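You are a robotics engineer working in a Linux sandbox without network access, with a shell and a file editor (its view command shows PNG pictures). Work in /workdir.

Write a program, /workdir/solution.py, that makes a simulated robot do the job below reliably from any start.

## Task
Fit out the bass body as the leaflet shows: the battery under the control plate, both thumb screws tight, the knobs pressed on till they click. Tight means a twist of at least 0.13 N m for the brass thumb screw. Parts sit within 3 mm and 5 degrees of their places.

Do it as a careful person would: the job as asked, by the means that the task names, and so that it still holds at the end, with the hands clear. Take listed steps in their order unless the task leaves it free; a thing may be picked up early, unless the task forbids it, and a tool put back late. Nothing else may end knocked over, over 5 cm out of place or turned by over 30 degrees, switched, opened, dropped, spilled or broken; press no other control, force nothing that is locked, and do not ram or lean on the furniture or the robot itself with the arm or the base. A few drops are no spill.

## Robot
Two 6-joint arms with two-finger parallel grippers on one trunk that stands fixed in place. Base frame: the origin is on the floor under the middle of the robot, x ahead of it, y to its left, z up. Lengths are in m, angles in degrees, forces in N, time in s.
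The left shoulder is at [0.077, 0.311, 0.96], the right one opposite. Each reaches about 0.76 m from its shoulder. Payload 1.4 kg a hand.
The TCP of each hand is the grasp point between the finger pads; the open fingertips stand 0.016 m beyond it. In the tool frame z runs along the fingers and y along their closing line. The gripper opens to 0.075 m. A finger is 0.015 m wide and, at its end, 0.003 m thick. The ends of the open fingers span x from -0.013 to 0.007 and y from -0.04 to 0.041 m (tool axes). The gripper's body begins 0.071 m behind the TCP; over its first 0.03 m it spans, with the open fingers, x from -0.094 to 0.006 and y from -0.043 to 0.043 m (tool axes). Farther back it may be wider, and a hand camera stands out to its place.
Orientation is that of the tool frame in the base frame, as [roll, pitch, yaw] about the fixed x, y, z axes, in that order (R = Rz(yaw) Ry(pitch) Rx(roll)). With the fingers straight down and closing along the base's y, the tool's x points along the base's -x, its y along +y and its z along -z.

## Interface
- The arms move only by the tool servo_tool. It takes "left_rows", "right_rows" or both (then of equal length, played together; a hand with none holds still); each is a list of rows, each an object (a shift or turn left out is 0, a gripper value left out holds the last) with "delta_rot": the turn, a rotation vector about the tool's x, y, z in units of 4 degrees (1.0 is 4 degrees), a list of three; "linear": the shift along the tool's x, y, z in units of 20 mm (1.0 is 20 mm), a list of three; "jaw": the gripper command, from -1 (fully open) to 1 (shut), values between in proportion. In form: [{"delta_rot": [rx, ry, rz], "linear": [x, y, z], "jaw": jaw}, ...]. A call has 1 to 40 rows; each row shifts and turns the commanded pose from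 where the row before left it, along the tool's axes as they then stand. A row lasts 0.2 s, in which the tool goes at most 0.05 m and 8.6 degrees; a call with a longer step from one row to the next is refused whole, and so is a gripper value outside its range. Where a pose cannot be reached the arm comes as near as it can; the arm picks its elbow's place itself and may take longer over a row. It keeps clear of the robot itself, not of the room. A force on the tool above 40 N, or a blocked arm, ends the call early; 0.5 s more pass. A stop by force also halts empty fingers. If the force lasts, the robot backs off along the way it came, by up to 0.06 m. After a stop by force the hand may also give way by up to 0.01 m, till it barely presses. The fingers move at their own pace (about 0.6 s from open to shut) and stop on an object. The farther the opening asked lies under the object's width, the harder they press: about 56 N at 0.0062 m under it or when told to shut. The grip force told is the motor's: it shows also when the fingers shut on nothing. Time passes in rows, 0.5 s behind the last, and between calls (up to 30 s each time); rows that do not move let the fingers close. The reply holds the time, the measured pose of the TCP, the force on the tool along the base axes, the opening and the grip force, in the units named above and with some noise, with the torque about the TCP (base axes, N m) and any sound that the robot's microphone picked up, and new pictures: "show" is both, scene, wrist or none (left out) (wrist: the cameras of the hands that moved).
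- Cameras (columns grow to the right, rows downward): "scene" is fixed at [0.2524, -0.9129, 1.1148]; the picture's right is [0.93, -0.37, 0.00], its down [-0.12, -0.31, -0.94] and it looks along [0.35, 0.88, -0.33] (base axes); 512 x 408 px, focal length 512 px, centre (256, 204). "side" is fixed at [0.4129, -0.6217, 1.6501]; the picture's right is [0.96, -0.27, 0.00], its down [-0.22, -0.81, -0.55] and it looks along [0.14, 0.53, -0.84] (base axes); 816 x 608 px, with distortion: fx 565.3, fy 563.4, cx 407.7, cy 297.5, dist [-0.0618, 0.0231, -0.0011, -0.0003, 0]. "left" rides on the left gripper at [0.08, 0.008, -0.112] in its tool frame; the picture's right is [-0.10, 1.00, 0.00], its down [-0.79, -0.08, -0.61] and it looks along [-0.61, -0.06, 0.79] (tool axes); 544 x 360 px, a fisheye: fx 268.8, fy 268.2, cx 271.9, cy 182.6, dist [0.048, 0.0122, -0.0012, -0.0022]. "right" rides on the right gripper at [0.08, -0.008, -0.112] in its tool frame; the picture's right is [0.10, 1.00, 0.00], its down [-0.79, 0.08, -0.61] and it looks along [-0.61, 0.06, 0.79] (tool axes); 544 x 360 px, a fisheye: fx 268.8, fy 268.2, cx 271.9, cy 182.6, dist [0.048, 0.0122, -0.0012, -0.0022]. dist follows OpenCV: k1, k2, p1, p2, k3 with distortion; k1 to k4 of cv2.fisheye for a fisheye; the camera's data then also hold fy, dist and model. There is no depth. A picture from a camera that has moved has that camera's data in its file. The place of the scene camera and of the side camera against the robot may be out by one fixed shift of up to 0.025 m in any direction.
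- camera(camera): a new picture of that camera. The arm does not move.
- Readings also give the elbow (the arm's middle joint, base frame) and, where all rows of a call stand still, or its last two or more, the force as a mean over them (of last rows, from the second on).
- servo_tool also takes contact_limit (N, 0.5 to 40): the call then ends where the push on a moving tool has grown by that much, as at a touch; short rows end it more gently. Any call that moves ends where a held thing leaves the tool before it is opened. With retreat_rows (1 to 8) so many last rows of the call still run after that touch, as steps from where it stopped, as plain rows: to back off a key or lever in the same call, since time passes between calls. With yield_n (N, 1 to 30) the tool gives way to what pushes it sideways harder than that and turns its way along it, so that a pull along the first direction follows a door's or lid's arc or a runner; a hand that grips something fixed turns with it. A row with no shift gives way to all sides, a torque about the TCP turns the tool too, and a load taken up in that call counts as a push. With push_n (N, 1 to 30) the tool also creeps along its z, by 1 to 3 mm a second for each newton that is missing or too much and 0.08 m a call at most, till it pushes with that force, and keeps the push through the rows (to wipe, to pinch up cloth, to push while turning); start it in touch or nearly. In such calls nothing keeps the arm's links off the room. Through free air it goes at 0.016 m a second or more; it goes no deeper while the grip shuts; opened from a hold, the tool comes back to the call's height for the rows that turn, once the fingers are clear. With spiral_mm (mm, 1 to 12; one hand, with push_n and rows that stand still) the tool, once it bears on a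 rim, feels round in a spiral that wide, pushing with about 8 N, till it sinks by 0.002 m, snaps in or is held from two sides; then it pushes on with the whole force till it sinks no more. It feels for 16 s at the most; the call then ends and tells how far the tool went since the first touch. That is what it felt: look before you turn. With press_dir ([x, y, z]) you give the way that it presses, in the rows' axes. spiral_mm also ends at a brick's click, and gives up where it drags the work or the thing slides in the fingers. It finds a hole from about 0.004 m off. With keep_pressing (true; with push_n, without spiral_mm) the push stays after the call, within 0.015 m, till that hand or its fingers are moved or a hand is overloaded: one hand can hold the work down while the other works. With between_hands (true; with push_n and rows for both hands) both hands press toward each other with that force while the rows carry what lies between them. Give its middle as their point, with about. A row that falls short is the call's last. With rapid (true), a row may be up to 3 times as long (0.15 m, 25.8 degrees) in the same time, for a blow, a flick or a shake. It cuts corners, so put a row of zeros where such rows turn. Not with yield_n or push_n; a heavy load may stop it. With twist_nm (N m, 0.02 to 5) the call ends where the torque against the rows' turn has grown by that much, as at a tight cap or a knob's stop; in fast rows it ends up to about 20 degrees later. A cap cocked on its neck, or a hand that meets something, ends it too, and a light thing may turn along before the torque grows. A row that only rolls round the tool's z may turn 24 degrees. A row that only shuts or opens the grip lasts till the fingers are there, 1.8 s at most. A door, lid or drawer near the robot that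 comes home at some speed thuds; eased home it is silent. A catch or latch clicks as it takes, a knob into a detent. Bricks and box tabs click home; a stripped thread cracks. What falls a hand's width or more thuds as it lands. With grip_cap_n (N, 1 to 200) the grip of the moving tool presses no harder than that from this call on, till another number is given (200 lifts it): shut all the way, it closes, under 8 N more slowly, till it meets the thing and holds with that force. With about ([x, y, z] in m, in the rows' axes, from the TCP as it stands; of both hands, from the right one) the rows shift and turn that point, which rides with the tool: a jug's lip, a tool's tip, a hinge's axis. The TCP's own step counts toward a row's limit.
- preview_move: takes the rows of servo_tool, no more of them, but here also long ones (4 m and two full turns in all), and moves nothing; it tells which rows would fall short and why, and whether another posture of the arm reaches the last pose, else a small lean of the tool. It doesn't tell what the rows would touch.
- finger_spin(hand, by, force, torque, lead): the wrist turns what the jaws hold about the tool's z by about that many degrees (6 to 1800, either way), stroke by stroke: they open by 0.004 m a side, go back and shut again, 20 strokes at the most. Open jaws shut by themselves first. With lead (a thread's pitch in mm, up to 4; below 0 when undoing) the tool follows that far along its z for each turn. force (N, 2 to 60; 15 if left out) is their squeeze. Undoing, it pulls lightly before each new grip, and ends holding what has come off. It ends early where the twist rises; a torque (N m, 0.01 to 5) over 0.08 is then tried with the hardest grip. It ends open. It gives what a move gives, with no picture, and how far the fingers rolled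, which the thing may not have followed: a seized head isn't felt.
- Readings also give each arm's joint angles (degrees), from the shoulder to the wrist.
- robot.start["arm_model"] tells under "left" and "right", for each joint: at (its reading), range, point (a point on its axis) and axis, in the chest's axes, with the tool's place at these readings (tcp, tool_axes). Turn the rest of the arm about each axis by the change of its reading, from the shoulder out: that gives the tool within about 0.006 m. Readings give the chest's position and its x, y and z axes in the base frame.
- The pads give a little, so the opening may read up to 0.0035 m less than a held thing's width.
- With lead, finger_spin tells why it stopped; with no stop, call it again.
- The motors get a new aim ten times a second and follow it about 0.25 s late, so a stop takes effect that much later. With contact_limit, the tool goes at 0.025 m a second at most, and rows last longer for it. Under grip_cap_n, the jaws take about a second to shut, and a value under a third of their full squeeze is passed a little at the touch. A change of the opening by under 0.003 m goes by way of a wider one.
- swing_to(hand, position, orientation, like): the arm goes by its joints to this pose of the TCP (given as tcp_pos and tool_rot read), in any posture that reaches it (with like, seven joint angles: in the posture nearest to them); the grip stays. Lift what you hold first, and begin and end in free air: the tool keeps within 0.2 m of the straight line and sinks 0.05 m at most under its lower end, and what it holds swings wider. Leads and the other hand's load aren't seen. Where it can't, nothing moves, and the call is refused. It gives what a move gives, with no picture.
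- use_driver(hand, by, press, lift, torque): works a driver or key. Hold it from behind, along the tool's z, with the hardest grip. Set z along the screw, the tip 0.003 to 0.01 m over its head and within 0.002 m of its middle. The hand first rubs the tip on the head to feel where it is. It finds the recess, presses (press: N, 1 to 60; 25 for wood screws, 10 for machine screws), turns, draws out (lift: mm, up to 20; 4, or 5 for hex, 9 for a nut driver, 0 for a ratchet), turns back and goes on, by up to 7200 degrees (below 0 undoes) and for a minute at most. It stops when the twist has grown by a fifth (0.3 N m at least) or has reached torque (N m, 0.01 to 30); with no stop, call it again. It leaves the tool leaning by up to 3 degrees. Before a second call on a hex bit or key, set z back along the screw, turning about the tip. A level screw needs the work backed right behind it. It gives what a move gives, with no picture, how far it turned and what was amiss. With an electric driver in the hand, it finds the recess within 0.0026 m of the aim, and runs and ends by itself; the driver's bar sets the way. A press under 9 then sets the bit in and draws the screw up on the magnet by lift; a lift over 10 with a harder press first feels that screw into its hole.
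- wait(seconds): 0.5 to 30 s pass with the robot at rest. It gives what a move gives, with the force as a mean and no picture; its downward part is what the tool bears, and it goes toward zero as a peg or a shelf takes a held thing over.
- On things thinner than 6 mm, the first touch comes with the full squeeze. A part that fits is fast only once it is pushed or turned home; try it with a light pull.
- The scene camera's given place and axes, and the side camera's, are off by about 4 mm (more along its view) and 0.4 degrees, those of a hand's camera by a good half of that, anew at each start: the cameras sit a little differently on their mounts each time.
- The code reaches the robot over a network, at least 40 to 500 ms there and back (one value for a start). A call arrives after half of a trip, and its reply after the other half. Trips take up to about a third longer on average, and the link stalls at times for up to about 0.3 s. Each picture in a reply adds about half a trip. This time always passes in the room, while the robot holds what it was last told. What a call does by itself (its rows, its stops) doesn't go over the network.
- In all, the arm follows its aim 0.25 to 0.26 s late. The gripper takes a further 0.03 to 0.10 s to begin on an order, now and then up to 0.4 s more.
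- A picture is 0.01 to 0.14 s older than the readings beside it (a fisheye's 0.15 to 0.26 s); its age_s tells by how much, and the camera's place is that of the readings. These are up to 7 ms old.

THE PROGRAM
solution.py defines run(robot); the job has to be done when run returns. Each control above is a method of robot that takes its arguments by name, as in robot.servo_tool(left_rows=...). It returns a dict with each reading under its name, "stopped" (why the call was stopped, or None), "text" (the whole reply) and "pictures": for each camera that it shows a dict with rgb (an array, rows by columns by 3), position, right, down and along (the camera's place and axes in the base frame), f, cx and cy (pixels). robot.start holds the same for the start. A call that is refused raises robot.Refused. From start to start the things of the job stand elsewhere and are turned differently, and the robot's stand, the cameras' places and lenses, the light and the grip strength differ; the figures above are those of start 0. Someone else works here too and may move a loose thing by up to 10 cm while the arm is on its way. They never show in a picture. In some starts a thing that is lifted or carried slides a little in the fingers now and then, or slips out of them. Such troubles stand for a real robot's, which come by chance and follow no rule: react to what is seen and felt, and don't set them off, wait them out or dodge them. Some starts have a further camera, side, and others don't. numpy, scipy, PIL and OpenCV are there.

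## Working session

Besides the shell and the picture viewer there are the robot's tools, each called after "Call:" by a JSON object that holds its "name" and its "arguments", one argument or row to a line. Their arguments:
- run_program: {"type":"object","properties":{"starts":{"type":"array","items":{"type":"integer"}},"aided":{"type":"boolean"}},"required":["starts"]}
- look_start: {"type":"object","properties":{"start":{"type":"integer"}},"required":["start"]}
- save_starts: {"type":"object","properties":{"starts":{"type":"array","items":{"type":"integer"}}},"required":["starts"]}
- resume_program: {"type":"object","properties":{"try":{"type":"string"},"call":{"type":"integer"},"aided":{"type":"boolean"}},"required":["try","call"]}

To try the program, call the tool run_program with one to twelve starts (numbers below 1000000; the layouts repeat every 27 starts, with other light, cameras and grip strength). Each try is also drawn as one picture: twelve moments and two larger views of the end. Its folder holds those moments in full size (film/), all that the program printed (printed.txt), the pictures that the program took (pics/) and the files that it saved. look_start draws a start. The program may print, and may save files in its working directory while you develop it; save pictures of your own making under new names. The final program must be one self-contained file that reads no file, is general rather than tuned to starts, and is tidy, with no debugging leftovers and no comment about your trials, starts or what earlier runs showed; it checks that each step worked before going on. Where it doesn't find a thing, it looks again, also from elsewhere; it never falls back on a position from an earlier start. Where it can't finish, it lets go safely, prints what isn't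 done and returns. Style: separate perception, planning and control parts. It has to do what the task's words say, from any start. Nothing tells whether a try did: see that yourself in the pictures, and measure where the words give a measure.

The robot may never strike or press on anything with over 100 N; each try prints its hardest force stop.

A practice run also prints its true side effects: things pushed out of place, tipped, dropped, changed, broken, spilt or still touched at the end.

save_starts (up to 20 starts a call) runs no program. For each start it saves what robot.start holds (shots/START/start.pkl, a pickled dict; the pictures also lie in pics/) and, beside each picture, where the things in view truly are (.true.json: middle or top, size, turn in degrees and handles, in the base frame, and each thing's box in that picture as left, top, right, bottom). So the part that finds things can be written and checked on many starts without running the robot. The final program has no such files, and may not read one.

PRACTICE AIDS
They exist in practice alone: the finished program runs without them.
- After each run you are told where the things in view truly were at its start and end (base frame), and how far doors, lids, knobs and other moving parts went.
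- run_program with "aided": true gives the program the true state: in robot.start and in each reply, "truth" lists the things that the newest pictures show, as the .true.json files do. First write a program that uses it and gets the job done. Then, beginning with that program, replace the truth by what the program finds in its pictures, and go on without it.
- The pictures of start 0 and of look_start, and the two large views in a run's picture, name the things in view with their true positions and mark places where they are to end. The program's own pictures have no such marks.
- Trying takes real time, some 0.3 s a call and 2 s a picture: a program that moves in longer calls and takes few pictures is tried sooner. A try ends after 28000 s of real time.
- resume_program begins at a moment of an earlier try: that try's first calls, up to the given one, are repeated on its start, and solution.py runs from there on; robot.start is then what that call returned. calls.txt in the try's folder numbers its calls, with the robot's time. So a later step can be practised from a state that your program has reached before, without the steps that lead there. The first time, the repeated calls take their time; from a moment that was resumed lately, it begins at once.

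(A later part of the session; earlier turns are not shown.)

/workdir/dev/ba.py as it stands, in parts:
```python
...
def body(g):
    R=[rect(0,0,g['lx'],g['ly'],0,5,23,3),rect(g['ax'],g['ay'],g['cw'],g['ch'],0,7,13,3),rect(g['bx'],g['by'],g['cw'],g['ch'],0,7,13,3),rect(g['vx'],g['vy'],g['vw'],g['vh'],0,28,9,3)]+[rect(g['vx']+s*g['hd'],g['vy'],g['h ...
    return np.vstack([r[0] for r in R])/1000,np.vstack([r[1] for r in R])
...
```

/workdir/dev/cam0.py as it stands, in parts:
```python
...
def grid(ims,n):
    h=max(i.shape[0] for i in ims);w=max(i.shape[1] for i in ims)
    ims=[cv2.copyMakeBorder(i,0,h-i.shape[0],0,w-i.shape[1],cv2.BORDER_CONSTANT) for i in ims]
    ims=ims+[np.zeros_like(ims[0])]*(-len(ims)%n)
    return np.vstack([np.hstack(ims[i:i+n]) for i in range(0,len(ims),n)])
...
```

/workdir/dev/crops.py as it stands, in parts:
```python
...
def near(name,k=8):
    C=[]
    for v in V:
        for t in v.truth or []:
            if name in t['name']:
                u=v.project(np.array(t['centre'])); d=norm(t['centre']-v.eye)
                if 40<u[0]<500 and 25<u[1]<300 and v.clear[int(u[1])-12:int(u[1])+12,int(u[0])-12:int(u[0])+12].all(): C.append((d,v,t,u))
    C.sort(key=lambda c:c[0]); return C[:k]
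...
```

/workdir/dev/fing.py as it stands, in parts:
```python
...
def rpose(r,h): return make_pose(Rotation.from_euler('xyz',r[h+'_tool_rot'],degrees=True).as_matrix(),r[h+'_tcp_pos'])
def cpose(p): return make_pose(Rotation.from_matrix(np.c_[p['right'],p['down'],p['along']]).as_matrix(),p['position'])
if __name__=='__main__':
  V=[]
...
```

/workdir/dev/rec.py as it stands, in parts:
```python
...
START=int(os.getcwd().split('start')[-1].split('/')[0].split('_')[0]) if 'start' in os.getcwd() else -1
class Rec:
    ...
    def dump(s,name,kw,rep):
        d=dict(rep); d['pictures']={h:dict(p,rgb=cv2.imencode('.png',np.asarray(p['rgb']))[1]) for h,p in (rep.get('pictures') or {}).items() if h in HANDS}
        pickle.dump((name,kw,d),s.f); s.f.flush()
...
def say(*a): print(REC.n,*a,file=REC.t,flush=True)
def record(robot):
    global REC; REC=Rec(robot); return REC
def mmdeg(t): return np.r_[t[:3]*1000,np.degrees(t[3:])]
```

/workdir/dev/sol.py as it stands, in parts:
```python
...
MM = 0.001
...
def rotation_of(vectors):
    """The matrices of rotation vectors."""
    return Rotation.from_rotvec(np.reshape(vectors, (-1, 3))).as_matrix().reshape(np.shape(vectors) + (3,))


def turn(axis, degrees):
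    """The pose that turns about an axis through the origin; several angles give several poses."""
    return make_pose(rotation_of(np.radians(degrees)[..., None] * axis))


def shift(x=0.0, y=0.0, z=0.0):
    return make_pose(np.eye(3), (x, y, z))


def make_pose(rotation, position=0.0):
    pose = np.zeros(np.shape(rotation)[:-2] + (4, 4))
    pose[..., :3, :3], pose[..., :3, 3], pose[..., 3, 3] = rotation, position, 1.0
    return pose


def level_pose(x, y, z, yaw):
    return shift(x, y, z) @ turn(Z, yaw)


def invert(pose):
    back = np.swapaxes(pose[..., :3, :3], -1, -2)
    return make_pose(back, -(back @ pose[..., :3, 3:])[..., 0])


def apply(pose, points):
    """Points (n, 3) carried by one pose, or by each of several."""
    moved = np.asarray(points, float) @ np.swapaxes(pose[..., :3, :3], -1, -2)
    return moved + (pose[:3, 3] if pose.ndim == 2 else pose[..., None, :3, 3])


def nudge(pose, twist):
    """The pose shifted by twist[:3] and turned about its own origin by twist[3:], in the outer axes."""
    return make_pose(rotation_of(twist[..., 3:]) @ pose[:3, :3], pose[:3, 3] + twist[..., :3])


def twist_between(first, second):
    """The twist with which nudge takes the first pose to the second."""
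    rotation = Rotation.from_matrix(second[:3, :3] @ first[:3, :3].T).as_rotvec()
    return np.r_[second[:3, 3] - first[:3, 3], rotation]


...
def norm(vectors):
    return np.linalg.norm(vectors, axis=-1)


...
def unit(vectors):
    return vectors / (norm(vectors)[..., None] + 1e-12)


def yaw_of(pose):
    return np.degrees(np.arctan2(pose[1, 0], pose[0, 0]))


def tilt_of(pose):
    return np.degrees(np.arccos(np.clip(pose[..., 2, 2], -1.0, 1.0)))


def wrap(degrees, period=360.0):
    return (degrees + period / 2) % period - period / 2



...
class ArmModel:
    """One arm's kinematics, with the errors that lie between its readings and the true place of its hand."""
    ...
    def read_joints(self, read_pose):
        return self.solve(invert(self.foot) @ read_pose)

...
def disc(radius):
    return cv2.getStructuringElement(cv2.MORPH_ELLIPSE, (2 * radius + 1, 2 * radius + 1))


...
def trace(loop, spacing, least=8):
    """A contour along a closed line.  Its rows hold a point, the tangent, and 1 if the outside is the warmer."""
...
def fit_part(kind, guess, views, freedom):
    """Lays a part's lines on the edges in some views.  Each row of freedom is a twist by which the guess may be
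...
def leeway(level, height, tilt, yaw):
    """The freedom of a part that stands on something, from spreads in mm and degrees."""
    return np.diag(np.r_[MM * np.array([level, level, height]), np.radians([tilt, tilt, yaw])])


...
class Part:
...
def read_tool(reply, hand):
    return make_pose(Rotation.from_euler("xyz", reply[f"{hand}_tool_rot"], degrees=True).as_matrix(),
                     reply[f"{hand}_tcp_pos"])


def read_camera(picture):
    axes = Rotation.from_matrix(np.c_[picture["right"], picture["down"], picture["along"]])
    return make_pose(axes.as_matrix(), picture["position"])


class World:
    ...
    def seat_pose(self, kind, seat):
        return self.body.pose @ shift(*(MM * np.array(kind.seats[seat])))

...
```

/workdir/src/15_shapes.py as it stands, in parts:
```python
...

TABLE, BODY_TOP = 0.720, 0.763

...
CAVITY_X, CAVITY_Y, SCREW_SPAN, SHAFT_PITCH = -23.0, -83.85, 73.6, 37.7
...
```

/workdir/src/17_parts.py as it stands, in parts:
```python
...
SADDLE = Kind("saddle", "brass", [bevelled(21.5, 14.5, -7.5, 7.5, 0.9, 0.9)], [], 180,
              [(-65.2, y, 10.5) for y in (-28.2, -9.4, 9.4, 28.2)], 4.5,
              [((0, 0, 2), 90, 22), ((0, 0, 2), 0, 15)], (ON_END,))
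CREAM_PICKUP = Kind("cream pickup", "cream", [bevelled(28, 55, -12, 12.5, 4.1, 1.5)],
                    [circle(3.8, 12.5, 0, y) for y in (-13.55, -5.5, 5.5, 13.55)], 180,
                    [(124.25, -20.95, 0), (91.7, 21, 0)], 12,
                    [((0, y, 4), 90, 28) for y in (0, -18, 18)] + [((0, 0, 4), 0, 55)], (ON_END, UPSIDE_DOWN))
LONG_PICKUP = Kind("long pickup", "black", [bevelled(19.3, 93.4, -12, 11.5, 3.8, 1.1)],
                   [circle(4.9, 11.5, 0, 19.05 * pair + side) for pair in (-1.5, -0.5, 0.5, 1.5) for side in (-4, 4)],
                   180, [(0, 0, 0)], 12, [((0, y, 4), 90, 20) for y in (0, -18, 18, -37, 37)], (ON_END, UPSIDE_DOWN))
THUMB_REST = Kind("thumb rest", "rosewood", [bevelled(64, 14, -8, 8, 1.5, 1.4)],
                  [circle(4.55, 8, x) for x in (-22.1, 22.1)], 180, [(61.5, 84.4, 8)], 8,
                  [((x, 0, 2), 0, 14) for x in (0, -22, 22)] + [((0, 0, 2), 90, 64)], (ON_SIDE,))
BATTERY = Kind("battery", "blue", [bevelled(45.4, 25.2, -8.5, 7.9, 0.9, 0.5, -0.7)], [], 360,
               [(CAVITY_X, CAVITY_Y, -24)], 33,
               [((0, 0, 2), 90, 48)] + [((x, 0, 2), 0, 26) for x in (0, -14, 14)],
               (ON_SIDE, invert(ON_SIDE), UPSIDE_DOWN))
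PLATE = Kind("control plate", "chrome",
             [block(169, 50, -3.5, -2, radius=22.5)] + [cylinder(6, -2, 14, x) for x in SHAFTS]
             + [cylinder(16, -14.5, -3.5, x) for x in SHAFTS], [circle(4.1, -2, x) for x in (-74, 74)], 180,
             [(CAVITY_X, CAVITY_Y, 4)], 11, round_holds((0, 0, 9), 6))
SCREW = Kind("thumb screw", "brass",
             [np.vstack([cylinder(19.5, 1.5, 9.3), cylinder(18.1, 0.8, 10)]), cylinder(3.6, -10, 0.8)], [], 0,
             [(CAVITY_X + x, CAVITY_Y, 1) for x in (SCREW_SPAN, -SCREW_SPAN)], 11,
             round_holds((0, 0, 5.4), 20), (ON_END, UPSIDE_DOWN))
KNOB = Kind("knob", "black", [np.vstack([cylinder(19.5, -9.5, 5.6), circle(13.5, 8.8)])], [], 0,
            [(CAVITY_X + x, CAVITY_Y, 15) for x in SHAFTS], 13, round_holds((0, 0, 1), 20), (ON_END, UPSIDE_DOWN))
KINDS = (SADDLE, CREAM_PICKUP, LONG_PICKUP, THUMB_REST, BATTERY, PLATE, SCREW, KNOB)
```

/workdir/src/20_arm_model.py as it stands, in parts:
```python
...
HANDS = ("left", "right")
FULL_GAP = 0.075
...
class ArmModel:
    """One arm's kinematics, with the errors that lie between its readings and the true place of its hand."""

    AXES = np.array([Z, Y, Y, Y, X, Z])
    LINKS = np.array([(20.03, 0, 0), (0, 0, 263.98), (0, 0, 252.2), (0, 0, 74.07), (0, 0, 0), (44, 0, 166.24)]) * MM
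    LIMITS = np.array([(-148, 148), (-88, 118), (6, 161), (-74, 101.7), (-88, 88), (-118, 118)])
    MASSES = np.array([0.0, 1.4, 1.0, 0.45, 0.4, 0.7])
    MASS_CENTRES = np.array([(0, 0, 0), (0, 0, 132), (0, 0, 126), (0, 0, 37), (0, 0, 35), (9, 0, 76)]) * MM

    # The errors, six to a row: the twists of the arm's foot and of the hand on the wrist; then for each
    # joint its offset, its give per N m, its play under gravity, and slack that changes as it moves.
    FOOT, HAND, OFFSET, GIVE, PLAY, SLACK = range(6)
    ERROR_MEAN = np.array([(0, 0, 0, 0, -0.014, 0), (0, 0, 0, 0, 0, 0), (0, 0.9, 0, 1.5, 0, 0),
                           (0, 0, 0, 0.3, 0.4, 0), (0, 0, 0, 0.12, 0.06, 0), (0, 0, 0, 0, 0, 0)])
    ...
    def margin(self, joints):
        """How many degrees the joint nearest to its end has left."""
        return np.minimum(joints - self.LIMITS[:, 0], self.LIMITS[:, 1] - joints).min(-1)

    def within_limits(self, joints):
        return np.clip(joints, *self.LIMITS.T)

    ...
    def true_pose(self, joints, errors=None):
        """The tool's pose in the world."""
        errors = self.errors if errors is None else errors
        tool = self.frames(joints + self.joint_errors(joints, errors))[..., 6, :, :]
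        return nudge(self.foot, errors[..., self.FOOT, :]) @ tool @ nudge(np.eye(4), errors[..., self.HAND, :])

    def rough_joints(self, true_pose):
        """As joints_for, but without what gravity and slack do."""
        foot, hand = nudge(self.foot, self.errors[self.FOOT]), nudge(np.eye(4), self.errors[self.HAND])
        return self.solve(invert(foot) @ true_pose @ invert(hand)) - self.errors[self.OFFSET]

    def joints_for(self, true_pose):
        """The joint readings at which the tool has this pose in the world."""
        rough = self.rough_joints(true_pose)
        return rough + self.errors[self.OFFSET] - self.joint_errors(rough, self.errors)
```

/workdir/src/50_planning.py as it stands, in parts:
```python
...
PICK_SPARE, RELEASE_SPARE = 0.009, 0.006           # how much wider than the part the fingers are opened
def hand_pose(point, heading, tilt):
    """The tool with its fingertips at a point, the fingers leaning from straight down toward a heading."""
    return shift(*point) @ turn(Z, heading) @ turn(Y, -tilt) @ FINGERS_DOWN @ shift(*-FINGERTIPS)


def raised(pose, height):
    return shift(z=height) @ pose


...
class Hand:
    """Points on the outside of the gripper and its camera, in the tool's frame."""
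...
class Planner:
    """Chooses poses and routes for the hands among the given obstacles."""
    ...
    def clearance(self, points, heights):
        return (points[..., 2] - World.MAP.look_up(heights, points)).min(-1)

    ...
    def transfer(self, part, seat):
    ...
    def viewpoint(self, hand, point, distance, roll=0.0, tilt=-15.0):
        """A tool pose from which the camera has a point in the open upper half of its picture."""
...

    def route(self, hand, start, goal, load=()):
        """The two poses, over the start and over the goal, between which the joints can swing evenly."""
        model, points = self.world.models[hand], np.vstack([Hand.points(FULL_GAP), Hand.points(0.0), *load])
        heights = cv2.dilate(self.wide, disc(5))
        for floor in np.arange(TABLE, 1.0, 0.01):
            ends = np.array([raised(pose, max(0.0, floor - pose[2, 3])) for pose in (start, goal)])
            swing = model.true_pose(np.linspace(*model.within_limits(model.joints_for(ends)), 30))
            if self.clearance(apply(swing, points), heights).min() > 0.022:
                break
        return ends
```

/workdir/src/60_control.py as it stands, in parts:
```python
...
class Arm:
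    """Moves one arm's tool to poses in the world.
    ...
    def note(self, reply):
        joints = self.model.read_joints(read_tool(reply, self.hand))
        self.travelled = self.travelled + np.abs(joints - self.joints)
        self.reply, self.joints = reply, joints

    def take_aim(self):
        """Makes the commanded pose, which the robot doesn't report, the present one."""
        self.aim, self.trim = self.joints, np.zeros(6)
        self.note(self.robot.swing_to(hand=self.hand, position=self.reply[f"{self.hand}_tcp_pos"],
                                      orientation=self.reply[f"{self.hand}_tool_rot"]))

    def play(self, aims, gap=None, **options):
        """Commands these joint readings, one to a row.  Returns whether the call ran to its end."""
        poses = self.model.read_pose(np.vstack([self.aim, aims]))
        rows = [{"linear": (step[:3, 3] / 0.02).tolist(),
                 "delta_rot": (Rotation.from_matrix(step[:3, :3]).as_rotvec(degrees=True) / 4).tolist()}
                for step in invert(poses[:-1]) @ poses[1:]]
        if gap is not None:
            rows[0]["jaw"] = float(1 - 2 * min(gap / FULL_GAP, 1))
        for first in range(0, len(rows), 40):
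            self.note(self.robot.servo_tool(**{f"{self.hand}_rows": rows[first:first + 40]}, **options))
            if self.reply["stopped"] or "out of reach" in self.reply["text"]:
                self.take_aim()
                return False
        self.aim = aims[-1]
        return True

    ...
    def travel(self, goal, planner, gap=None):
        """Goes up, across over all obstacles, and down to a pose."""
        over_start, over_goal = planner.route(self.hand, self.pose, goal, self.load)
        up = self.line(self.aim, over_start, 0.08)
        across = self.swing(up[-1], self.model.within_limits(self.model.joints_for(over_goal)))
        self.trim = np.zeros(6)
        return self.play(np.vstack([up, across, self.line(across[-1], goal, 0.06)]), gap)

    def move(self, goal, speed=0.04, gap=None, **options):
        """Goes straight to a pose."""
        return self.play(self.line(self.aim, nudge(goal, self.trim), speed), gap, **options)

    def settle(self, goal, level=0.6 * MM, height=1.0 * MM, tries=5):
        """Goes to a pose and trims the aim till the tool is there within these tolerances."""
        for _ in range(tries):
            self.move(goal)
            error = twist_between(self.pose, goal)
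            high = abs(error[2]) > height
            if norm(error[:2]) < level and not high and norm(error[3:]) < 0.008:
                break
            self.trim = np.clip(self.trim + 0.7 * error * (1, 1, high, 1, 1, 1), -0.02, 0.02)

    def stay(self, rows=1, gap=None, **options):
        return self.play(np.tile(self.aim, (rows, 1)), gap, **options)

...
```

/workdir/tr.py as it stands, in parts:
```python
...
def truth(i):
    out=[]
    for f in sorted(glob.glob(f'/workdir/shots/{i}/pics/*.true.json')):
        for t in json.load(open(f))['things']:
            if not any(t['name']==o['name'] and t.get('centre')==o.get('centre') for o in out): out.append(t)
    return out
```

```bash
cd /workdir && for s in 12 25; do N=3200 ./tt 011 $s 'survey|==|grasp|push -12|RESULT|!'; done
```

```text
6 look survey 178/178
8 look survey 162/168
10 look survey 68/68 101/114
12 look survey 160/162 88/102
14 look survey 29/30 131/132
16 look survey 68/68 52/52
16 == saddle 0
29 grasp [0.1 -0.2 -0.3 0.1 0.2 -0.1] gap 21.0 54.9
41 push -12 [0.7 -0.9 -1.5 0.2 0. 0.2] [0.3, -0.3, 6.2]
46 RESULT saddle [-0.3 -0.5 4. -0. -0.3 0.1] 0.77 (([-0.6, 1. , -1.5]), -0.4, 0)
46 == saddle 1
59 grasp [-0.5 -0.2 -1.2 0.1 0.1 0. ] gap 20.9 55.5
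74 push -12 [0.9 -0. -1.7 0.1 -0. -0. ] [-2.1, 1.4, 4.9]
79 RESULT saddle [-0.7 0.4 -0.7 0.2 0.4 0.1] 0.72 (([-0.6, 1. , -1.5]), -0.5, 0)
79 == saddle 2
88 grasp [-0.1 0.6 0.6 0.2 -0.1 0.3] gap 20.9 55.2
106 push -12 [1.6 -3.3 3.2 -0.4 -0.4 -0.1] [1.1, -0.6, 5.5]
113 push -12 [0.4 0.1 -0.8 -0.1 -0.5 -0. ] [-0.3, 0.6, 5.0]
118 RESULT saddle [-0.9 -1.9 5.2 0.1 0.6 -0.1] 0.78 (([-1. , 1.4, -1.5]), -0.5, 0)
118 == cream pickup 0
130 grasp [-0.6 0. -0.4 -0.2 0. 0. ] gap 27.099999999999998 55.4
148 push -12 [-0.2 -0.9 -1.3 -0.5 -0.2 0. ] [-3.5, 2.3, 2.7]
153 RESULT cream pickup [-0.6 -0.2 -1.1 -0.3 0.4 -0. ] 0.87 (([-0.4, -0.4, -1. ]), -0.4, 0)
153 == cream pickup 1
162 grasp [-0.5 -0.3 0.2 -0.1 -0. -0.1] gap 54.300000000000004 55.3
180 push -12 [0.4 -0.6 -0.8 -0. -0.1 0.1] [9.5, -4.7, 2.0]
185 RESULT cream pickup [0.9 -0.6 -2.4 0. -0. 0.2] 0.72 (([-0.5, -0.8, -1. ]), -0.5, 0)
185 == long pickup 0
198 grasp [-0.1 -1.1 -0.2 0.1 -0.1 -0.1] gap 19.3 54.7
215 push -12 [0.2 0.1 0.6 0. -0.1 -0. ] [0.6, 0.4, 6.4]
220 RESULT long pickup [0.2 0.4 1.6 0.5 -2.5 -0.1] 0.83 (([-1.5, 0.6, -1. ]), -0.5, 0)
6 look survey 189/189
8 look survey 184/184
10 look survey 106/111 118/141
12 look survey 161/169 124/129
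14 look survey 41/43 130/132
16 look survey 137/141 95/95
16 == saddle 0
27 grasp [-0.5 -0.1 -0.5 -0.1 0.1 0.2] gap 0.1 44.3
46 push -12 [-1.1 -0.2 -2.6 -0.1 -0.2 -0. ] [0.0, 1.2, 4.9]
51 RESULT saddle [-0.5 0.9 -2.3 0.1 -0.5 -0.5] 0.67 (([-70.1, 238.5, -46.5]), 16.6, 0)
51 == saddle 1
64 grasp [0.4 0.2 -0.2 -0. 0.1 -0. ] gap 20.8 56.8
82 push -12 [0.5 -0.8 -0.8 -0.4 -0.2 -0.2] [0.6, -1.4, 4.1]
87 RESULT saddle [-1. 0.6 0.1 0.3 -0.8 -0.2] 0.6 (([-2.1, 1.6, -1.5]), -1.5, 0)
87 == saddle 2
99 grasp [-0.9 -1.6 -4.6 -0.2 0.4 0.2] gap 20.7 56.8
111 push -12 [-1. -0.8 2.9 0.1 -0. 0.3] [-0.9, 0.4, 8.8]
119 push -12 [0. -1.2 2.8 -0.1 0.1 0.3] [-1.2, 0.2, 9.0]
129 push -12 [-0.2 -0.2 2.9 -0.1 -0.2 0. ] [-1.3, 1.0, 7.8]
139 push -12 [0.3 0.2 2.7 -0. -0.1 0.1] [-1.0, 0.4, 9.0]
145 RESULT saddle [-0.1 -0.5 4.5 0.1 0.3 0.2] 0.71 (([-1.2, 0.6, 0.5]), -2.6, 25)
145 == cream pickup 1
158 grasp [-0.8 -0.3 -1.1 -0.3 0.1 0.1] gap 27.2 56.8
174 push -12 [0.9 0.7 -0. -0.2 0.1 0.1] [-3.7, 1.6, 3.4]
179 RESULT cream pickup [0.7 0.3 -1.8 -0.6 -0.1 -0.1] 0.88 (([1.1, -1.9, -1. ]), -0.5, 0)
179 == long pickup 0
189 grasp [-0.6 -0.3 0.5 0.1 0. -0.1] gap 19.2 56.8
207 push -12 [0.3 -2.1 10.7 -0.4 -0.5 -0.2] [-2.9, 3.2, 8.4]
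217 push -12 [1.4 1.2 0.7 0.6 0.1 0.1] [2.1, -2.9, 5.5]
222 RESULT long pickup [0.1 0.3 1.4 0.9 -2.9 -0.1] 0.9 (([-1.5, -0.3, -1. ]), -0.5, 0)
```

```bash
cd /workdir
cat > dev/lg.py <<'E'
from fing import *; import sys
def load(run,n):
    L=[]; f=open(f'/workdir/runs/{run}_start{n}/log.pk','rb')
    while True:
        try: L.append(pickle.load(f))
        except Exception: return L
def pic(rep):
    h,p=next(iter(rep['pictures'].items())); return cv2.imdecode(p['rgb'],1)
def label(im,s): return cv2.putText(np.ascontiguousarray(im),str(s),(3,14),0,.5,(0,255,255),1)
if __name__=='__main__':
    ims=[]
    for a in sys.argv[2:]:
        n,c=a.split(':'); L=load(sys.argv[1],n)
        for k in c.split(','):
            k=int(k)
            while not L[k][2]['pictures']: k-=1
            ims.append(label(pic(L[k][2])[:290],f'{n}:{k}'))
    wr('a',grid(ims,3))
E
cd dev; python lg.py 011 2:159,161,171,174 25:100,102; python -c "
from lg import *
L=load('011',2); m=ArmModel('right')
print([t for t in L[157][2]['truth'] if 'screw' in t['name']][0])
for k in (171,172,173): r=L[k][2]; print(r['right_tcp_pos'],m.read_joints(rpose(r,'right')),r['right_wrist_force'],r['right_wrist_torque'],len(L[k][1].get('right_rows',[])))
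print(L[172][2]['text'][-700:])
"; cd ..; ./tt 011 25 | sed -n '/== saddle 2/,/above/p' | head -12;  N=99999 ./tt 011 25 | sed -n '/== saddle 2/,/above/p' | head -12
```

```text
{'name': 'brass thumb screw', 'centre': [0.386, -0.084, 0.77], 'size': [0.02, 0.02, 0.02], 'yaw': -168.0, 'tilt': 0, 'foot_top_z': [0.759, 0.78]}
[0.6175, -0.216, 0.7556] [  2.68  72.32  29.71  70.29  -5.36 104.82] [-3.3, -0.4, 0.6] [-0.02, -0.02, -0.02] 2
[0.6545, -0.2136, 0.8793] [  2.75  66.71  15.38  79.36  -5.34 104.84] [-3.0, -0.5, -3.3] [-0.02, -0.05, -0.04] 40
[0.652, -0.2134, 0.8734] [  2.76  66.69  16.53  79.03  -5.42 104.84] [13.5, 0.6, -0.1] [-0.07, 0.1, 0.01] 0
0]
left_elbow: [0.1067, 0.34, 1.221]
right_tcp_pos: [0.6545, -0.2136, 0.8793]
right_tool_rot: [163.2, -9.6, 80.2]
right_wrist_force: [-3.0, -0.5, -3.3]
right_wrist_torque: [-0.02, -0.05, -0.04]
right_finger_gap: 0.0187
right_grip_force: 51.5
right_joint angles: [2.8, 66.7, 0.0, 29.2, 65.5, 84.7, 104.8]
right_elbow: [0.3225, -0.2906, 1.0638]
right joints allow a turn about the tool's z of: [10.0, 0.0]
chest position: [-0.0, 0.0, 0.96]
chest axes: [[1.0, 0.0, 0.0], [0.0, 1.0, 0.0], [0.0, 0.0, 1.0]]
stops so far: 1, the hardest at 40 N
stopped in row 13 (right hand): the force on the tool passed its limit at 40 N (the readings are from after the stop); the commanded pose is now the measured one
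87 == saddle 2
89 look view 0/0 77/101
89 fit 0.76 (([5.2, -1.4, 0.1]), -0.0, 0)
91 look pre 0/0 49/53
91 fit 0.79 (([5.9, -3.2, -0.2]), -0.6, 0) tilt 16.0 [0. 4.8 15.2]
99 grasp [-0.9 -1.6 -4.6 -0.2 0.4 0.2] gap 20.7 56.8
100 look closed 0/0 50/52
100 inhand [0.2 -0. -0.2 -0. 0. -0. ] 20/20 (([5.6, -3.4, 1. ]), -0.6, 0)
102 look hover 147/158 0/0
102 inhand [0.5 0. -0.1 -0. 0. -0. ] 12/21 (([-0.6, 2.2, 0.8]), -1.0, 0)
106 look low 147/157 0/0
106 inhand [-0.4 -0. -0.2 -0. 0. -0.1] 20/20 (([-1.1, 2.7, -0.1]), -0.6, 1)
87 == saddle 2
89 look view 0/0 77/101
89 fit 0.76 (([5.2, -1.4, 0.1]), -0.0, 0)
91 look pre 0/0 49/53
91 fit 0.79 (([5.9, -3.2, -0.2]), -0.6, 0) tilt 16.0 [0. 4.8 15.2]
99 grasp [-0.9 -1.6 -4.6 -0.2 0.4 0.2] gap 20.7 56.8
100 look closed 0/0 50/52
100 inhand [0.2 -0. -0.2 -0. 0. -0. ] 20/20 (([5.6, -3.4, 1. ]), -0.6, 0)
102 look hover 147/158 0/0
102 inhand [0.5 0. -0.1 -0. 0. -0. ] 12/21 (([-0.6, 2.2, 0.8]), -1.0, 0)
106 look low 147/157 0/0
106 inhand [-0.4 -0. -0.2 -0. 0. -0.1] 20/20 (([-1.1, 2.7, -0.1]), -0.6, 1)
```

View /workdir/v/a.png

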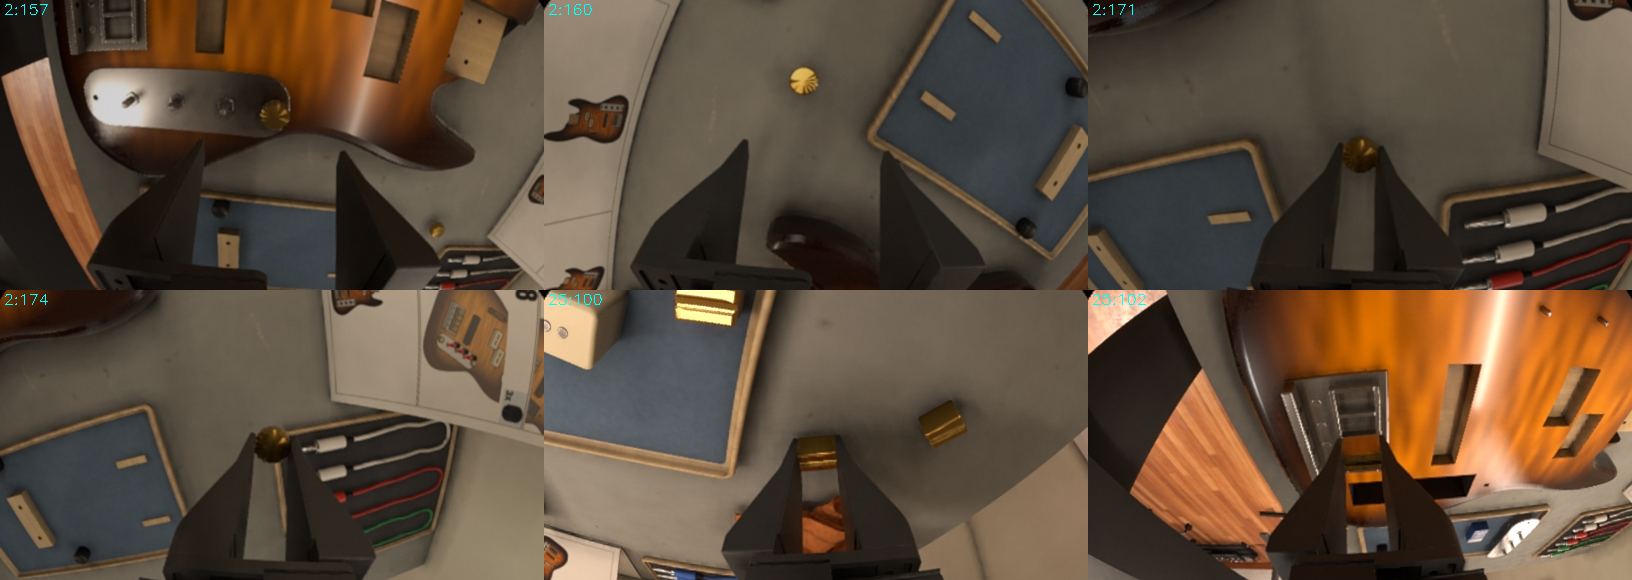

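```bash
cd /workdir/dev && cat >> lg.py <<'E'
def aims(L,h):
    "yields (k,name,kw,reply,commanded pose after the call)"
    C=rpose(L[0][2],h)
    for k,(name,kw,r) in enumerate(L):
        rows=kw.get(h+'_rows')
        if name=='swing_to' and kw['hand']==h: C=rpose({h+'_tcp_pos':kw['position'],h+'_tool_rot':kw['orientation']},h)
        elif rows:
            for w in rows: C=C@make_pose(rotation_of(np.radians(4*np.array(w['delta_rot']))),.02*np.array(w['linear']))
        else: continue
        if r['stopped']: C=rpose(r,h)
        yield k,name,kw,r,C
E
cat > t0.py <<'E'
from lg import *
for n,h,rg in ((25,'left',range(90,112)),(2,'right',range(88,114))):
    L=load('011',n); m=ArmModel(h); P0=C0=None
    for k,name,kw,r,C in aims(L,h):
        P=rpose(r,h)
        if k in rg:
            R=turn(Z,-m.read_joints(P)[0])[:3,:3]
            print(k,len(kw.get(h+'_rows',[])),'dC',(R@(C-C0)[:3,3]*1000).round(1),'dP',(R@(P-P0)[:3,3]*1000).round(1),'lag',(m.read_joints(C)-m.read_joints(P))[:4].round(2))
        P0,C0=P,C
E
python t0.py | sed 's/  */ /g'
```

```text
90 29 dC [ 11.8 42.7 -15.9] dP [ 12. 43.9 -17.6] lag [ 0.1 0.69 -1.45 0.91]
91 2 dC [0. 0. 0.] dP [ 0. -0.3 0.3] lag [ 0.13 0.69 -1.39 0.84]
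92 1 dC [0. 0. 0.] dP [-0.4 0.6 -0.1] lag [-0.01 0.56 -1.14 0.56]
93 2 dC [-0.1 0.7 -9.7] dP [ 1.5 0.3 -6.2] lag [ 0.01 0.58 -0.39 0.08]
94 3 dC [ 0. 0.2 -20. ] dP [ -0.4 -0.2 -19.2] lag [ 0.06 1.05 -1.16 0.48]
95 1 dC [ 0.1 0.3 -3. ] dP [-1.5 0.7 -4.8] lag [ 0.01 1.47 -2.44 1.29]
96 1 dC [ 1.1 -0.2 0. ] dP [ 1.2 -1.6 -0.9] lag [ 0.15 1.46 -2.62 1.53]
97 1 dC [0.3 0.9 1. ] dP [1.5 1.4 1.7] lag [ 0.08 0.48 -0.47 0.1 ]
98 1 dC [-0.8 -0.1 -0. ] dP [-2.5 -1.5 -4.9] lag [ 0.2 0.08 -0.76 0.42]
99 2 dC [0. 0. 0.] dP [-0.8 1.2 0.8] lag [ 0.03 0.18 -0.76 0.14]
100 2 dC [0. 0. 0.] dP [ 0.1 -0. 0.1] lag [ 0.04 0.33 -1.04 0.38]
101 35 dC [ 71. -437.9 63. ] dP [ 71.8 -434. 66.6] lag [-0.14 0.27 0.02 -0.17]
102 2 dC [0. 0. 0.] dP [-0. -0.1 0. ] lag [-0.12 0.27 0.01 -0.17]
103 2 dC [ -0.2 -1. -11.4] dP [ 1.3 -0.3 -11.9] lag [-0.22 0.02 0.31 -0.12]
104 1 dC [-1. -1.3 0. ] dP [-1.7 -1.3 -0.4] lag [-0.18 -0.01 0.27 -0.21]
105 1 dC [ 0.2 -0.4 0. ] dP [ 0. -0.6 -0.1] lag [-0.1 -0.05 0.31 -0.28]
106 2 dC [0. 0. 0.] dP [ 0. 0.1 -0.1] lag [-0.12 -0.06 0.31 -0.27]
107 1 dC [-0.2 0.1 -0.9] dP [ 0.1 0.3 -0.7] lag [-0.16 0.02 0.19 -0.06]
108 2 dC [-0. -0. -4.8] dP [-0.8 -1.5 -3.8] lag [ 0.05 0.19 0.18 -0.32]
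109 2 dC [-0. -0. -2.3] dP [ 0.2 0.3 -0.5] lag [-0. 0.36 0.36 -0.69]
110 2 dC [-0. -0. -5.] dP [ 0.2 -0.2 -0.3] lag [ 0.02 0.9 0.7 -1.55]
111 3 dC [-0. -0.1 -7. ] dP [ 0.1 -0.2 -0.4] lag [ 0.04 1.74 1.01 -2.63]
88 21 dC [-22.5 -2.8 -22.9] dP [-22.1 -5.2 -23.4] lag [0.05 0.07 0.19 0.16]
89 2 dC [0. 0. 0.] dP [-0.4 0.1 0.1] lag [0.04 0.08 0.2 0.04]
90 1 dC [0. 0. 0.] dP [ 0. 0.2 -0.5] lag [-0.01 -0.06 0.33 -0.06]
91 2 dC [ -2.8 1.9 -10.4] dP [-1.7 1.6 -7.3] lag [ 0.02 0.28 0.47 -0.27]
92 1 dC [-1.7 0.4 -0.1] dP [-2.9 0.3 -2.6] lag [-0.02 0.24 -0.12 0.36]
93 3 dC [ -0.2 -0.1 -20. ] dP [ 0.1 0.2 -17.7] lag [-0.04 0.72 -0.43 0.52]
94 1 dC [ 0.1 -0. -2.6] dP [-1.5 0.2 -5.2] lag [-0.1 0.23 -0.2 0.19]
95 1 dC [ 1.1 -0.1 1.1] dP [ 2.2 -0.8 -0.4] lag [-0.06 0.01 -0.21 0.62]
96 1 dC [-0.4 0.4 1.3] dP [-1.3 1.2 0.1] lag [-0.09 -0.1 -0.27 0.6 ]
97 1 dC [ 0.5 -0.4 1.3] dP [-0.8 -0.6 -0.3] lag [-0.05 -0.38 -0.13 0.29]
98 2 dC [0. 0. 0.] dP [1.1 0.3 1.5] lag [-0.09 -0.35 0.2 0.03]
99 2 dC [0. 0. 0.] dP [0. 0. 0.] lag [-0.09 -0.35 0.2 0.03]
100 26 dC [ -9.3 297.4 42.5] dP [ -8.2 296.3 42.6] lag [ 0.02 -0.34 0.18 0.27]
101 2 dC [0. 0. 0.] dP [-0.1 -0. 0. ] lag [ 0.02 -0.31 0.14 0.28]
102 2 dC [ -0.2 1.4 -11.3] dP [ 0. 1. -10.8] lag [ 0.21 -0.34 0.3 0.09]
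103 1 dC [-0.9 1.2 -0. ] dP [-1. 1.7 -0.2] lag [ 0.12 -0.52 0.53 -0.16]
104 2 dC [0. 0. 0.] dP [-0.1 0.1 -0.1] lag [ 0.1 -0.53 0.51 -0.14]
105 1 dC [ 0.1 0.6 -0.7] dP [-1. 0.2 -0.9] lag [ 0.2 -0.58 0.5 -0.35]
106 1 dC [0.6 0.2 0.1] dP [ 0.4 0.3 -1. ] lag [ 0.12 -0.74 0.45 -0.26]
107 1 dC [0.4 0. 1.8] dP [ 0. -0.3 -0.3] lag [ 0.2 -0.98 0.25 0.14]
108 1 dC [0.3 0.2 2. ] dP [-1. 0.7 0.6] lag [ 0.12 -1.09 0.03 0.24]
109 1 dC [ 1. -0.3 1.6] dP [2. 0.1 2.3] lag [-0. -0.87 -0.09 0.53]
110 3 dC [-0.5 -0.3 -8.1] dP [-0.4 -0.3 -5.2] lag [-0.04 -0.36 -0.08 0.25]
111 2 dC [-0.1 0. -5.5] dP [ 0.2 0.1 -5.2] lag [-0.05 -0.38 0.02 0.16]
112 2 dC [-0.1 0. -5. ] dP [ 0.1 -0.8 -2.1] lag [ 0.08 -0.01 0.25 -0.43]
113 3 dC [-0.1 0. -7. ] dP [ 0.3 0.7 -1.2] lag [-0.02 0.74 0.68 -1.6 ]
```

```bash
cd /workdir && python - <<'E'
import re
def sub(f,a,b):
    s=open(f).read(); assert a in s,(f,a); open(f,'w').write(s.replace(a,b))
sub('src/15_shapes.py','0.720, 0.763','0.720, 0.762')
sub('src/17_parts.py','CAVITY_Y, -24)], 33','CAVITY_Y, -26)], 35')
sub('src/17_parts.py','CAVITY_Y, 4)], 11','CAVITY_Y, 3)], 12')
sub('src/17_parts.py','CAVITY_Y, 1) for x in (SCREW_SPAN, -SCREW_SPAN)], 11','CAVITY_Y, 7.5) for x in (SCREW_SPAN, -SCREW_SPAN)], 5')
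sub('src/17_parts.py','CAVITY_Y, 15)','CAVITY_Y, 14)')
sub('src/20_arm_model.py','(6, 161)','(14, 161)')
s=open('src/50_planning.py').read()
s=s[:s.index('    def route')]+'''    def lifted(self, hand, pose, height):
        """A tool pose raised to a height, and leaning outward or inward as far as the joints need for that."""
        model, pose = self.world.models[hand], raised(pose, max(0.0, height - pose[2, 3]))
        axis = unit(np.cross(pose[:3, 3] - model.foot[:3, 3], Z))
        leans = np.array(sorted(range(-30, 41), key=abs))
        poses = nudge(pose, np.outer(np.radians(leans), np.r_[0, 0, 0, axis]))
        return poses[np.argmax(np.minimum(model.margin(model.rough_joints(poses)), 4))]

    def route(self, hand, start, goal, load=()):
        """The two poses, over the start and over the goal, between which the joints can swing evenly."""
        model, points = self.world.models[hand], np.vstack([Hand.points(FULL_GAP), Hand.points(0.0), *load])
        heights = cv2.dilate(self.wide, disc(5))
        for floor in np.arange(TABLE, 1.0, 0.01):
            ends = np.array([self.lifted(hand, pose, floor) for pose in (start, goal)])
            swing = model.true_pose(np.linspace(*model.within_limits(model.joints_for(ends)), 30))
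            if self.clearance(apply(swing, points), heights).min() > 0.022:
                break
        return ends
'''
open('src/50_planning.py','w').write(s)
s=open('src/60_control.py').read()
i=s.index('    def settle'); j=s.index('    def stay')
s=s[:i]+'''    def descend(self, goal, tolerance, rounds=2):
        """Comes down to a pose by steps and trims the aim after each; the joints' friction then keeps its sign."""
        for _ in range(rounds):
            for height in (10 * MM, 6 * MM, 3 * MM, 0.0):
                self.move(raised(goal, height))
                error = twist_between(self.pose, raised(goal, height))
                if height:
                    self.trim = np.clip(self.trim + 0.7 * error, -0.02, 0.02)
            if norm(error[:2]) < tolerance and abs(error[2]) < 1.3 * MM:
                return
            self.move(raised(goal, 18 * MM))

'''+s[j:]
s=s.replace('''            if self.reply["stopped"] or "out of reach" in self.reply["text"]:
                self.take_aim()
                return False
''','''            if self.reply["stopped"] or "out of reach" in self.reply["text"]:
                self.take_aim()
                return False
''')
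s=s.replace('''        self.note(self.robot.swing_to(hand=self.hand, position=self.reply[f"{self.hand}_tcp_pos"],
                                      orientation=self.reply[f"{self.hand}_tool_rot"]))''','''        if "commanded pose is now the measured one" not in self.reply["text"]:
            self.note(self.robot.swing_to(hand=self.hand, position=self.reply[f"{self.hand}_tcp_pos"],
                                          orientation=self.reply[f"{self.hand}_tool_rot"]))''')
open('src/60_control.py','w').write(s)
open('ed.py','w').write('''def sub(f,a,b):
    import glob; f=glob.glob('/workdir/src/%s*'%f)[0] if isinstance(f,int) else f
    s=open(f).read(); assert s.count(a)==1,(f,a,s.count(a)); open(f,'w').write(s.replace(a,b))
def between(f,a,b,new):
    "replaces from marker a up to (not including) marker b (None = end)"
    import glob; f=glob.glob('/workdir/src/%s*'%f)[0] if isinstance(f,int) else f
    s=open(f).read(); i=s.index(a); j=s.index(b,i+1) if b else len(s); open(f,'w').write(s[:i]+new+s[j:])
''')
E
cat > dev/p2.py <<'E'
NAME={'saddle':SADDLE,'cream':CREAM_PICKUP,'long':LONG_PICKUP,'rest':THUMB_REST,'battery':BATTERY,'plate':PLATE,'screw':SCREW,'knob':KNOB}
def run(robot):
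    robot=record(robot); W=World(robot.start); A={h:Arm(robot,W,h) for h in HANDS}
    sys.path.insert(0,'/workdir'); from tr import truth
    TR=truth(START); W.body.place[:2]=(.4,0)
    def park(h): A[h].travel(hand_pose((.3,.5 if h=='left' else -.5,.93),40 if h=='left' else -40,10),Planner(W),FULL_GAP)
    def look(a,tag):
        v=a.look(); say('look',tag,' '.join('%d/%d'%x[::-1] for x in (W.support or {}).values())); return v
    for h in HANDS: park(h)
    h=SIDE[START]; a=A[h]; s=1 if h=='left' else -1
    for p,d,roll,tilt in (((.45,0),.33,0,0),((.42,0),.25,-50*s,0),((.5,.15*s),.25,40*s,20),((.5,.3*s),.33,0,-15),((.35,.3*s),.26,60*s,-20),((.6,.3*s),.25,-30*s,25)):
        T=Planner(W).viewpoint(h,np.r_[p,.74],d,roll,tilt); a.travel(T,Planner(W)); look(a,'survey')
    b=[t for t in TR if 'body' in t['name']][0]; off=apply(W.body.pose,[.119,-.005,0])-b['centre']; off[2]=0; say('off',off*1000)
    for t in TR:
        for k in NAME:
            if k in t['name']: W.parts.append(Part(NAME[k],level_pose(*(t['centre']+off),t['yaw'])))
    def true(kind,near):
        c=[t for t in a.reply.get('truth') or [] if any(k in t['name'] and NAME[k] is kind for k in NAME)]
        if c: t=min(c,key=lambda t:norm(t['centre']+off-near[:3,3])); return (t['centre']+off-near[:3,3])*1000,t['yaw'],t['tilt'],t['foot_top_z']
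    FT=lambda:(a.reply[h+'_wrist_force'],a.reply[h+'_wrist_torque'])
    if h=='left':
        cam=invert(read_tool(robot.start,h))@read_camera(robot.start['pictures'][h])
        if START==25:
          for tilt,roll in ((60,0),(78,0),(70,35),(70,-35),(75,90),(60,90)):
            T=hand_pose((.55,.545,.8),15,tilt)@turn(Z,roll); P=Hand.points(0.)
            T=raised(T,TABLE+.004-apply(T,P)[:,2].min()); a.travel(raised(T,.02),Planner(W),0.); a.descend(T,.01,1)
            for z in range(3,34,3):
                a.move(raised(T,-z*MM)); e=mmdeg(twist_between(raised(T,-z*MM),a.pose))
                if z>6: say('cam',tilt,roll,z,'err',e[2].round(1),'camz',((a.pose@cam)[2,3]*1000-720).round(1),'tcpz',(a.pose[2,3]*1000-720).round(1),'model',(apply(a.pose,P)[:,2].min()*1000-720).round(1),FT()[0][2])
                if e[2]>9: break
        else:
          for part in [p for p in W.parts if p.kind in KINDS[:3] and p.pose[0,3]>.3]:
            c=part.pose[:3,3]+Z*part.kind.corners[:,2].max(); d=unit((c-(.06,.3,0))*(1,1,0)); r=norm((c-(.06,.3,0))[:2])
            T=hand_pose(c,np.degrees(np.arctan2(d[1],d[0])),55)@turn(Z,90 if part.kind is not CREAM_PICKUP else 60); T=raised(T,c[2]-apply(T,Hand.FINGERS)[:,2].min()); T=shift(*(-d*.003))@T
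            a.travel(raised(T,.02),Planner(W),0.); v=look(a,'pre'); Q=fit_part(part.kind,part.pose,[v],leeway(3,.5,.5,3))[0]; T=shift(*(Q-part.pose)[:2,3])@T; part.pose=Q; say('drag',part.kind.name,r.round(2),true(part.kind,part.pose))
            a.descend(raised(T,.002),.002,1); a.move(raised(T,-.008)); say(' down',mmdeg(twist_between(T,a.pose)),FT()); T=shift(*(-d*.025))@T; a.move(raised(T,-.008),.02); say(' end',mmdeg(twist_between(T,a.pose)),FT())
            a.move(raised(T,.03)); look(a,'post'); say(' moved',true(part.kind,part.pose))
        return park(h)
    for kind in (PLATE,SCREW):
        for seat in range(len(kind.seats)):
            for part in sorted([p for p in W.parts if p.kind is kind and p.seat is None],key=lambda p:abs(p.pose[0,3]-.4)):
                P=Planner(W,part); tr=P.transfer(part,W.seat_pose(kind,seat))
                if tr: break
            if not tr: say('NO PLAN',kind.name); continue
            say('==',kind.name,seat)
            a.travel(Planner(W).viewpoint(h,part.pose[:3,3],.2),Planner(W),FULL_GAP); v0=look(a,'view')
            part.pose,_,on=fit_part(kind,part.pose,[v0],leeway(3,.5,.5,3))
            tr=P.transfer(part,W.seat_pose(kind,seat)) or tr
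            a.travel(raised(part.pose@tr.grasp,.025),Planner(W)); v=look(a,'pre')
            part.pose,_,on=fit_part(kind,part.pose,[v],leeway(1.5,.5,.5,2)); say('fit',on.mean().round(2),true(kind,part.pose),'tilt',180-tilt_of(tr.grasp).round(),tr.grasp[:3,3]*1000)
            G=part.pose@tr.grasp
            a.stay(1,tr.width+PICK_SPARE); a.descend(G,1.5*MM); e=mmdeg(twist_between(G,a.pose))
            a.stay(2,0,grip_cap_n=6); g1=a.gap; a.stay(2,0,grip_cap_n=200); say('grasp',e,'gap',g1*1000,a.gap*1000,a.reply[h+'_grip_force'])
            W.parts.remove(part); H=invert(a.pose)@part.pose; H[1,3]=invert(tr.grasp)[1,3]; a.load=[apply(H,p) for p in kind.pieces]
            def inhand(H,tag):
                v=look(a,tag); T=a.pose; f=np.array([np.r_[unit(np.cross(T[:3,1],Z))*1.2*MM,0,0,0],np.r_[T[:3,1]*.7*MM,0,0,0],np.r_[Z*.6*MM,0,0,0],np.r_[0,0,0,T[:3,1]*.012],np.r_[0,0,0,Z*.012]])
                Q,_,on=fit_part(kind,T@H,[v],f); H2=invert(T)@Q; say('inhand',mmdeg(twist_between(H,H2)),'%d/%d'%(on.sum(),len(on)),true(kind,Q)); return H2
            rel=invert(W.body.pose)@tr.target
            goal=lambda z:raised(W.body.pose@rel@invert(H),z*MM)
            a.travel(goal(kind.entry+18),P); H=inhand(H,'hover')
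            err=lambda:mmdeg(twist_between(goal(0),a.pose))
            for k in range(4):
                a.descend(goal(kind.entry+2),.6*MM); say('above',err(),'trim',mmdeg(a.trim))
                a.move(goal(-5),.02); say(' push',err(),FT())
                if err()[2]<2: break
                for rad in (1.5,2.5,3.5):
                    t=np.linspace(0,2*np.pi,11); a.play(a.model.joints_for(nudge(goal(-4),a.trim+np.c_[rad*MM*np.cos(t),rad*MM*np.sin(t),np.zeros((11,4))]))); say(' wiggle',rad,err(),FT())
                    if err()[2]<2: break
                if err()[2]<2: break
                a.move(goal(kind.entry+20))
            H=inhand(H,'pushed'); z=err()[2]
            a.move(goal(z)); a.stay(2,tr.width+PICK_SPARE); say('open',err()); a.load=()
            part.seat=seat; part.pose=W.seat_pose(kind,seat); W.parts.append(part)
            if kind is SCREW:
                p=part.pose[:3,3]+.0085*Z; rad=np.degrees(np.arctan2(p[1]+.3,p[0]-.06)); best=None
                for tilt in (0,8,16,24,32):
                    hs=rad+np.arange(105,-106,-7.); ok=a.model.margin(a.model.rough_joints(raised(hand_pose(p,hs,tilt),.008)))>4; m=len(hs)//2
                    if ok[m]:
                        lo=hi=m
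                        while lo>0 and ok[lo-1]: lo-=1
                        while hi<len(hs)-1 and ok[hi+1]: hi+=1
                        best=(tilt,hs[lo:hi+1]); break
                tilt,hs=best; say('strokes',tilt,hs[0]-hs[-1]); turned=0
                J=lambda T:a.model.joints_for(np.array([nudge(t,a.trim*(1,1,1,0,0,0)) for t in T]))
                a.travel(raised(hand_pose(p,hs[0],tilt),.015),Planner(W),.03)
                for k in range(30):
                    a.descend(hand_pose(p,hs[0],tilt),.002,1); e=mmdeg(twist_between(hand_pose(p,hs[0],tilt),a.pose))
                    a.stay(2,0,grip_cap_n=15); y0=yaw_of(a.pose); g=a.gap
                    done=not a.play(J(raised(hand_pose(p,hs[1:],tilt),-.004)),twist_nm=.1); turned+=(y0-yaw_of(a.pose))%360; ft=FT()
                    a.stay(2,.03,show='wrist'); t=true(kind,part.pose); say('stroke',k,e[:3],round(g*1000,1),round(turned),ft,t)
                    if t: p[2]=part.pose[2,3]+.0085+t[0][2]*MM
                    back=hs[::-1][wrap(hs[::-1]-rad)>wrap(yaw_of(a.pose)+180-rad)]
                    a.move(raised(hand_pose(p,back[0],tilt),.014)); a.play(J(raised(hand_pose(p,back,tilt),.014)))
                    if done: break
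                a.descend(hand_pose(p,hs[0],tilt),.002,1); hd=hs[0]
                for cap in (10,20,30,200):
                    a.stay(3,0,grip_cap_n=cap); out=[]; y0=yaw_of(a.pose)
                    for k in range(7): hd-=2.5; a.play(J(hand_pose(p,np.array([hd,hd]),tilt))); out.append((round(float(wrap(y0-yaw_of(a.pose))),1),FT()[1][2]))
                    gf=a.reply[h+'_grip_force']; a.stay(2,.03,show='wrist'); say('cap',cap,gf,out,true(kind,part.pose))
            a.move(raised(a.pose,.04))
            v=look(a,'after'); Q,_,on=fit_part(kind,part.pose,[v],leeway(1,3,2,2)); say('RESULT',kind.name,mmdeg(twist_between(part.pose,Q)),on.mean().round(2),true(kind,part.pose))
    park(h)
SIDE={21:'right',11:'right',17:'left',25:'left'}
E
python build.py dev/rec.py dev/p2.py; python -c "
from tr import truth
for n in (21,11,17): print([(t['name'][6:],t['centre'],t['tilt']) for t in truth(n) if ('screw' in t['name'] or 'plate' in t['name'])!=(n==17)][:8])"
```

```text
[('l plate', [0.513, -0.247, 0.742], 0), ('thumb screw', [0.291, -0.38, 0.73], 0), ('thumb screw', [0.202, -0.286, 0.73], 0)]
[('l plate', [0.704, -0.27, 0.734], 0), ('thumb screw', [0.495, -0.339, 0.735], 0), ('thumb screw', [0.45, -0.224, 0.735], 0)]
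[('st bass body', [0.508, 0.055, 0.749], 0), ('lack pickup', [0.372, 0.337, 0.737], 0), ('cream pickup', [0.669, 0.369, 0.732], 0), ('cream pickup', [0.494, 0.374, 0.737], 0), ('saddle', [0.425, 0.304, 0.732], 0), ('saddle', [0.257, 0.266, 0.727], 0), ('saddle', [0.344, 0.471, 0.727], 0), ('saddle', [0.647, 0.253, 0.727], 0)]
```

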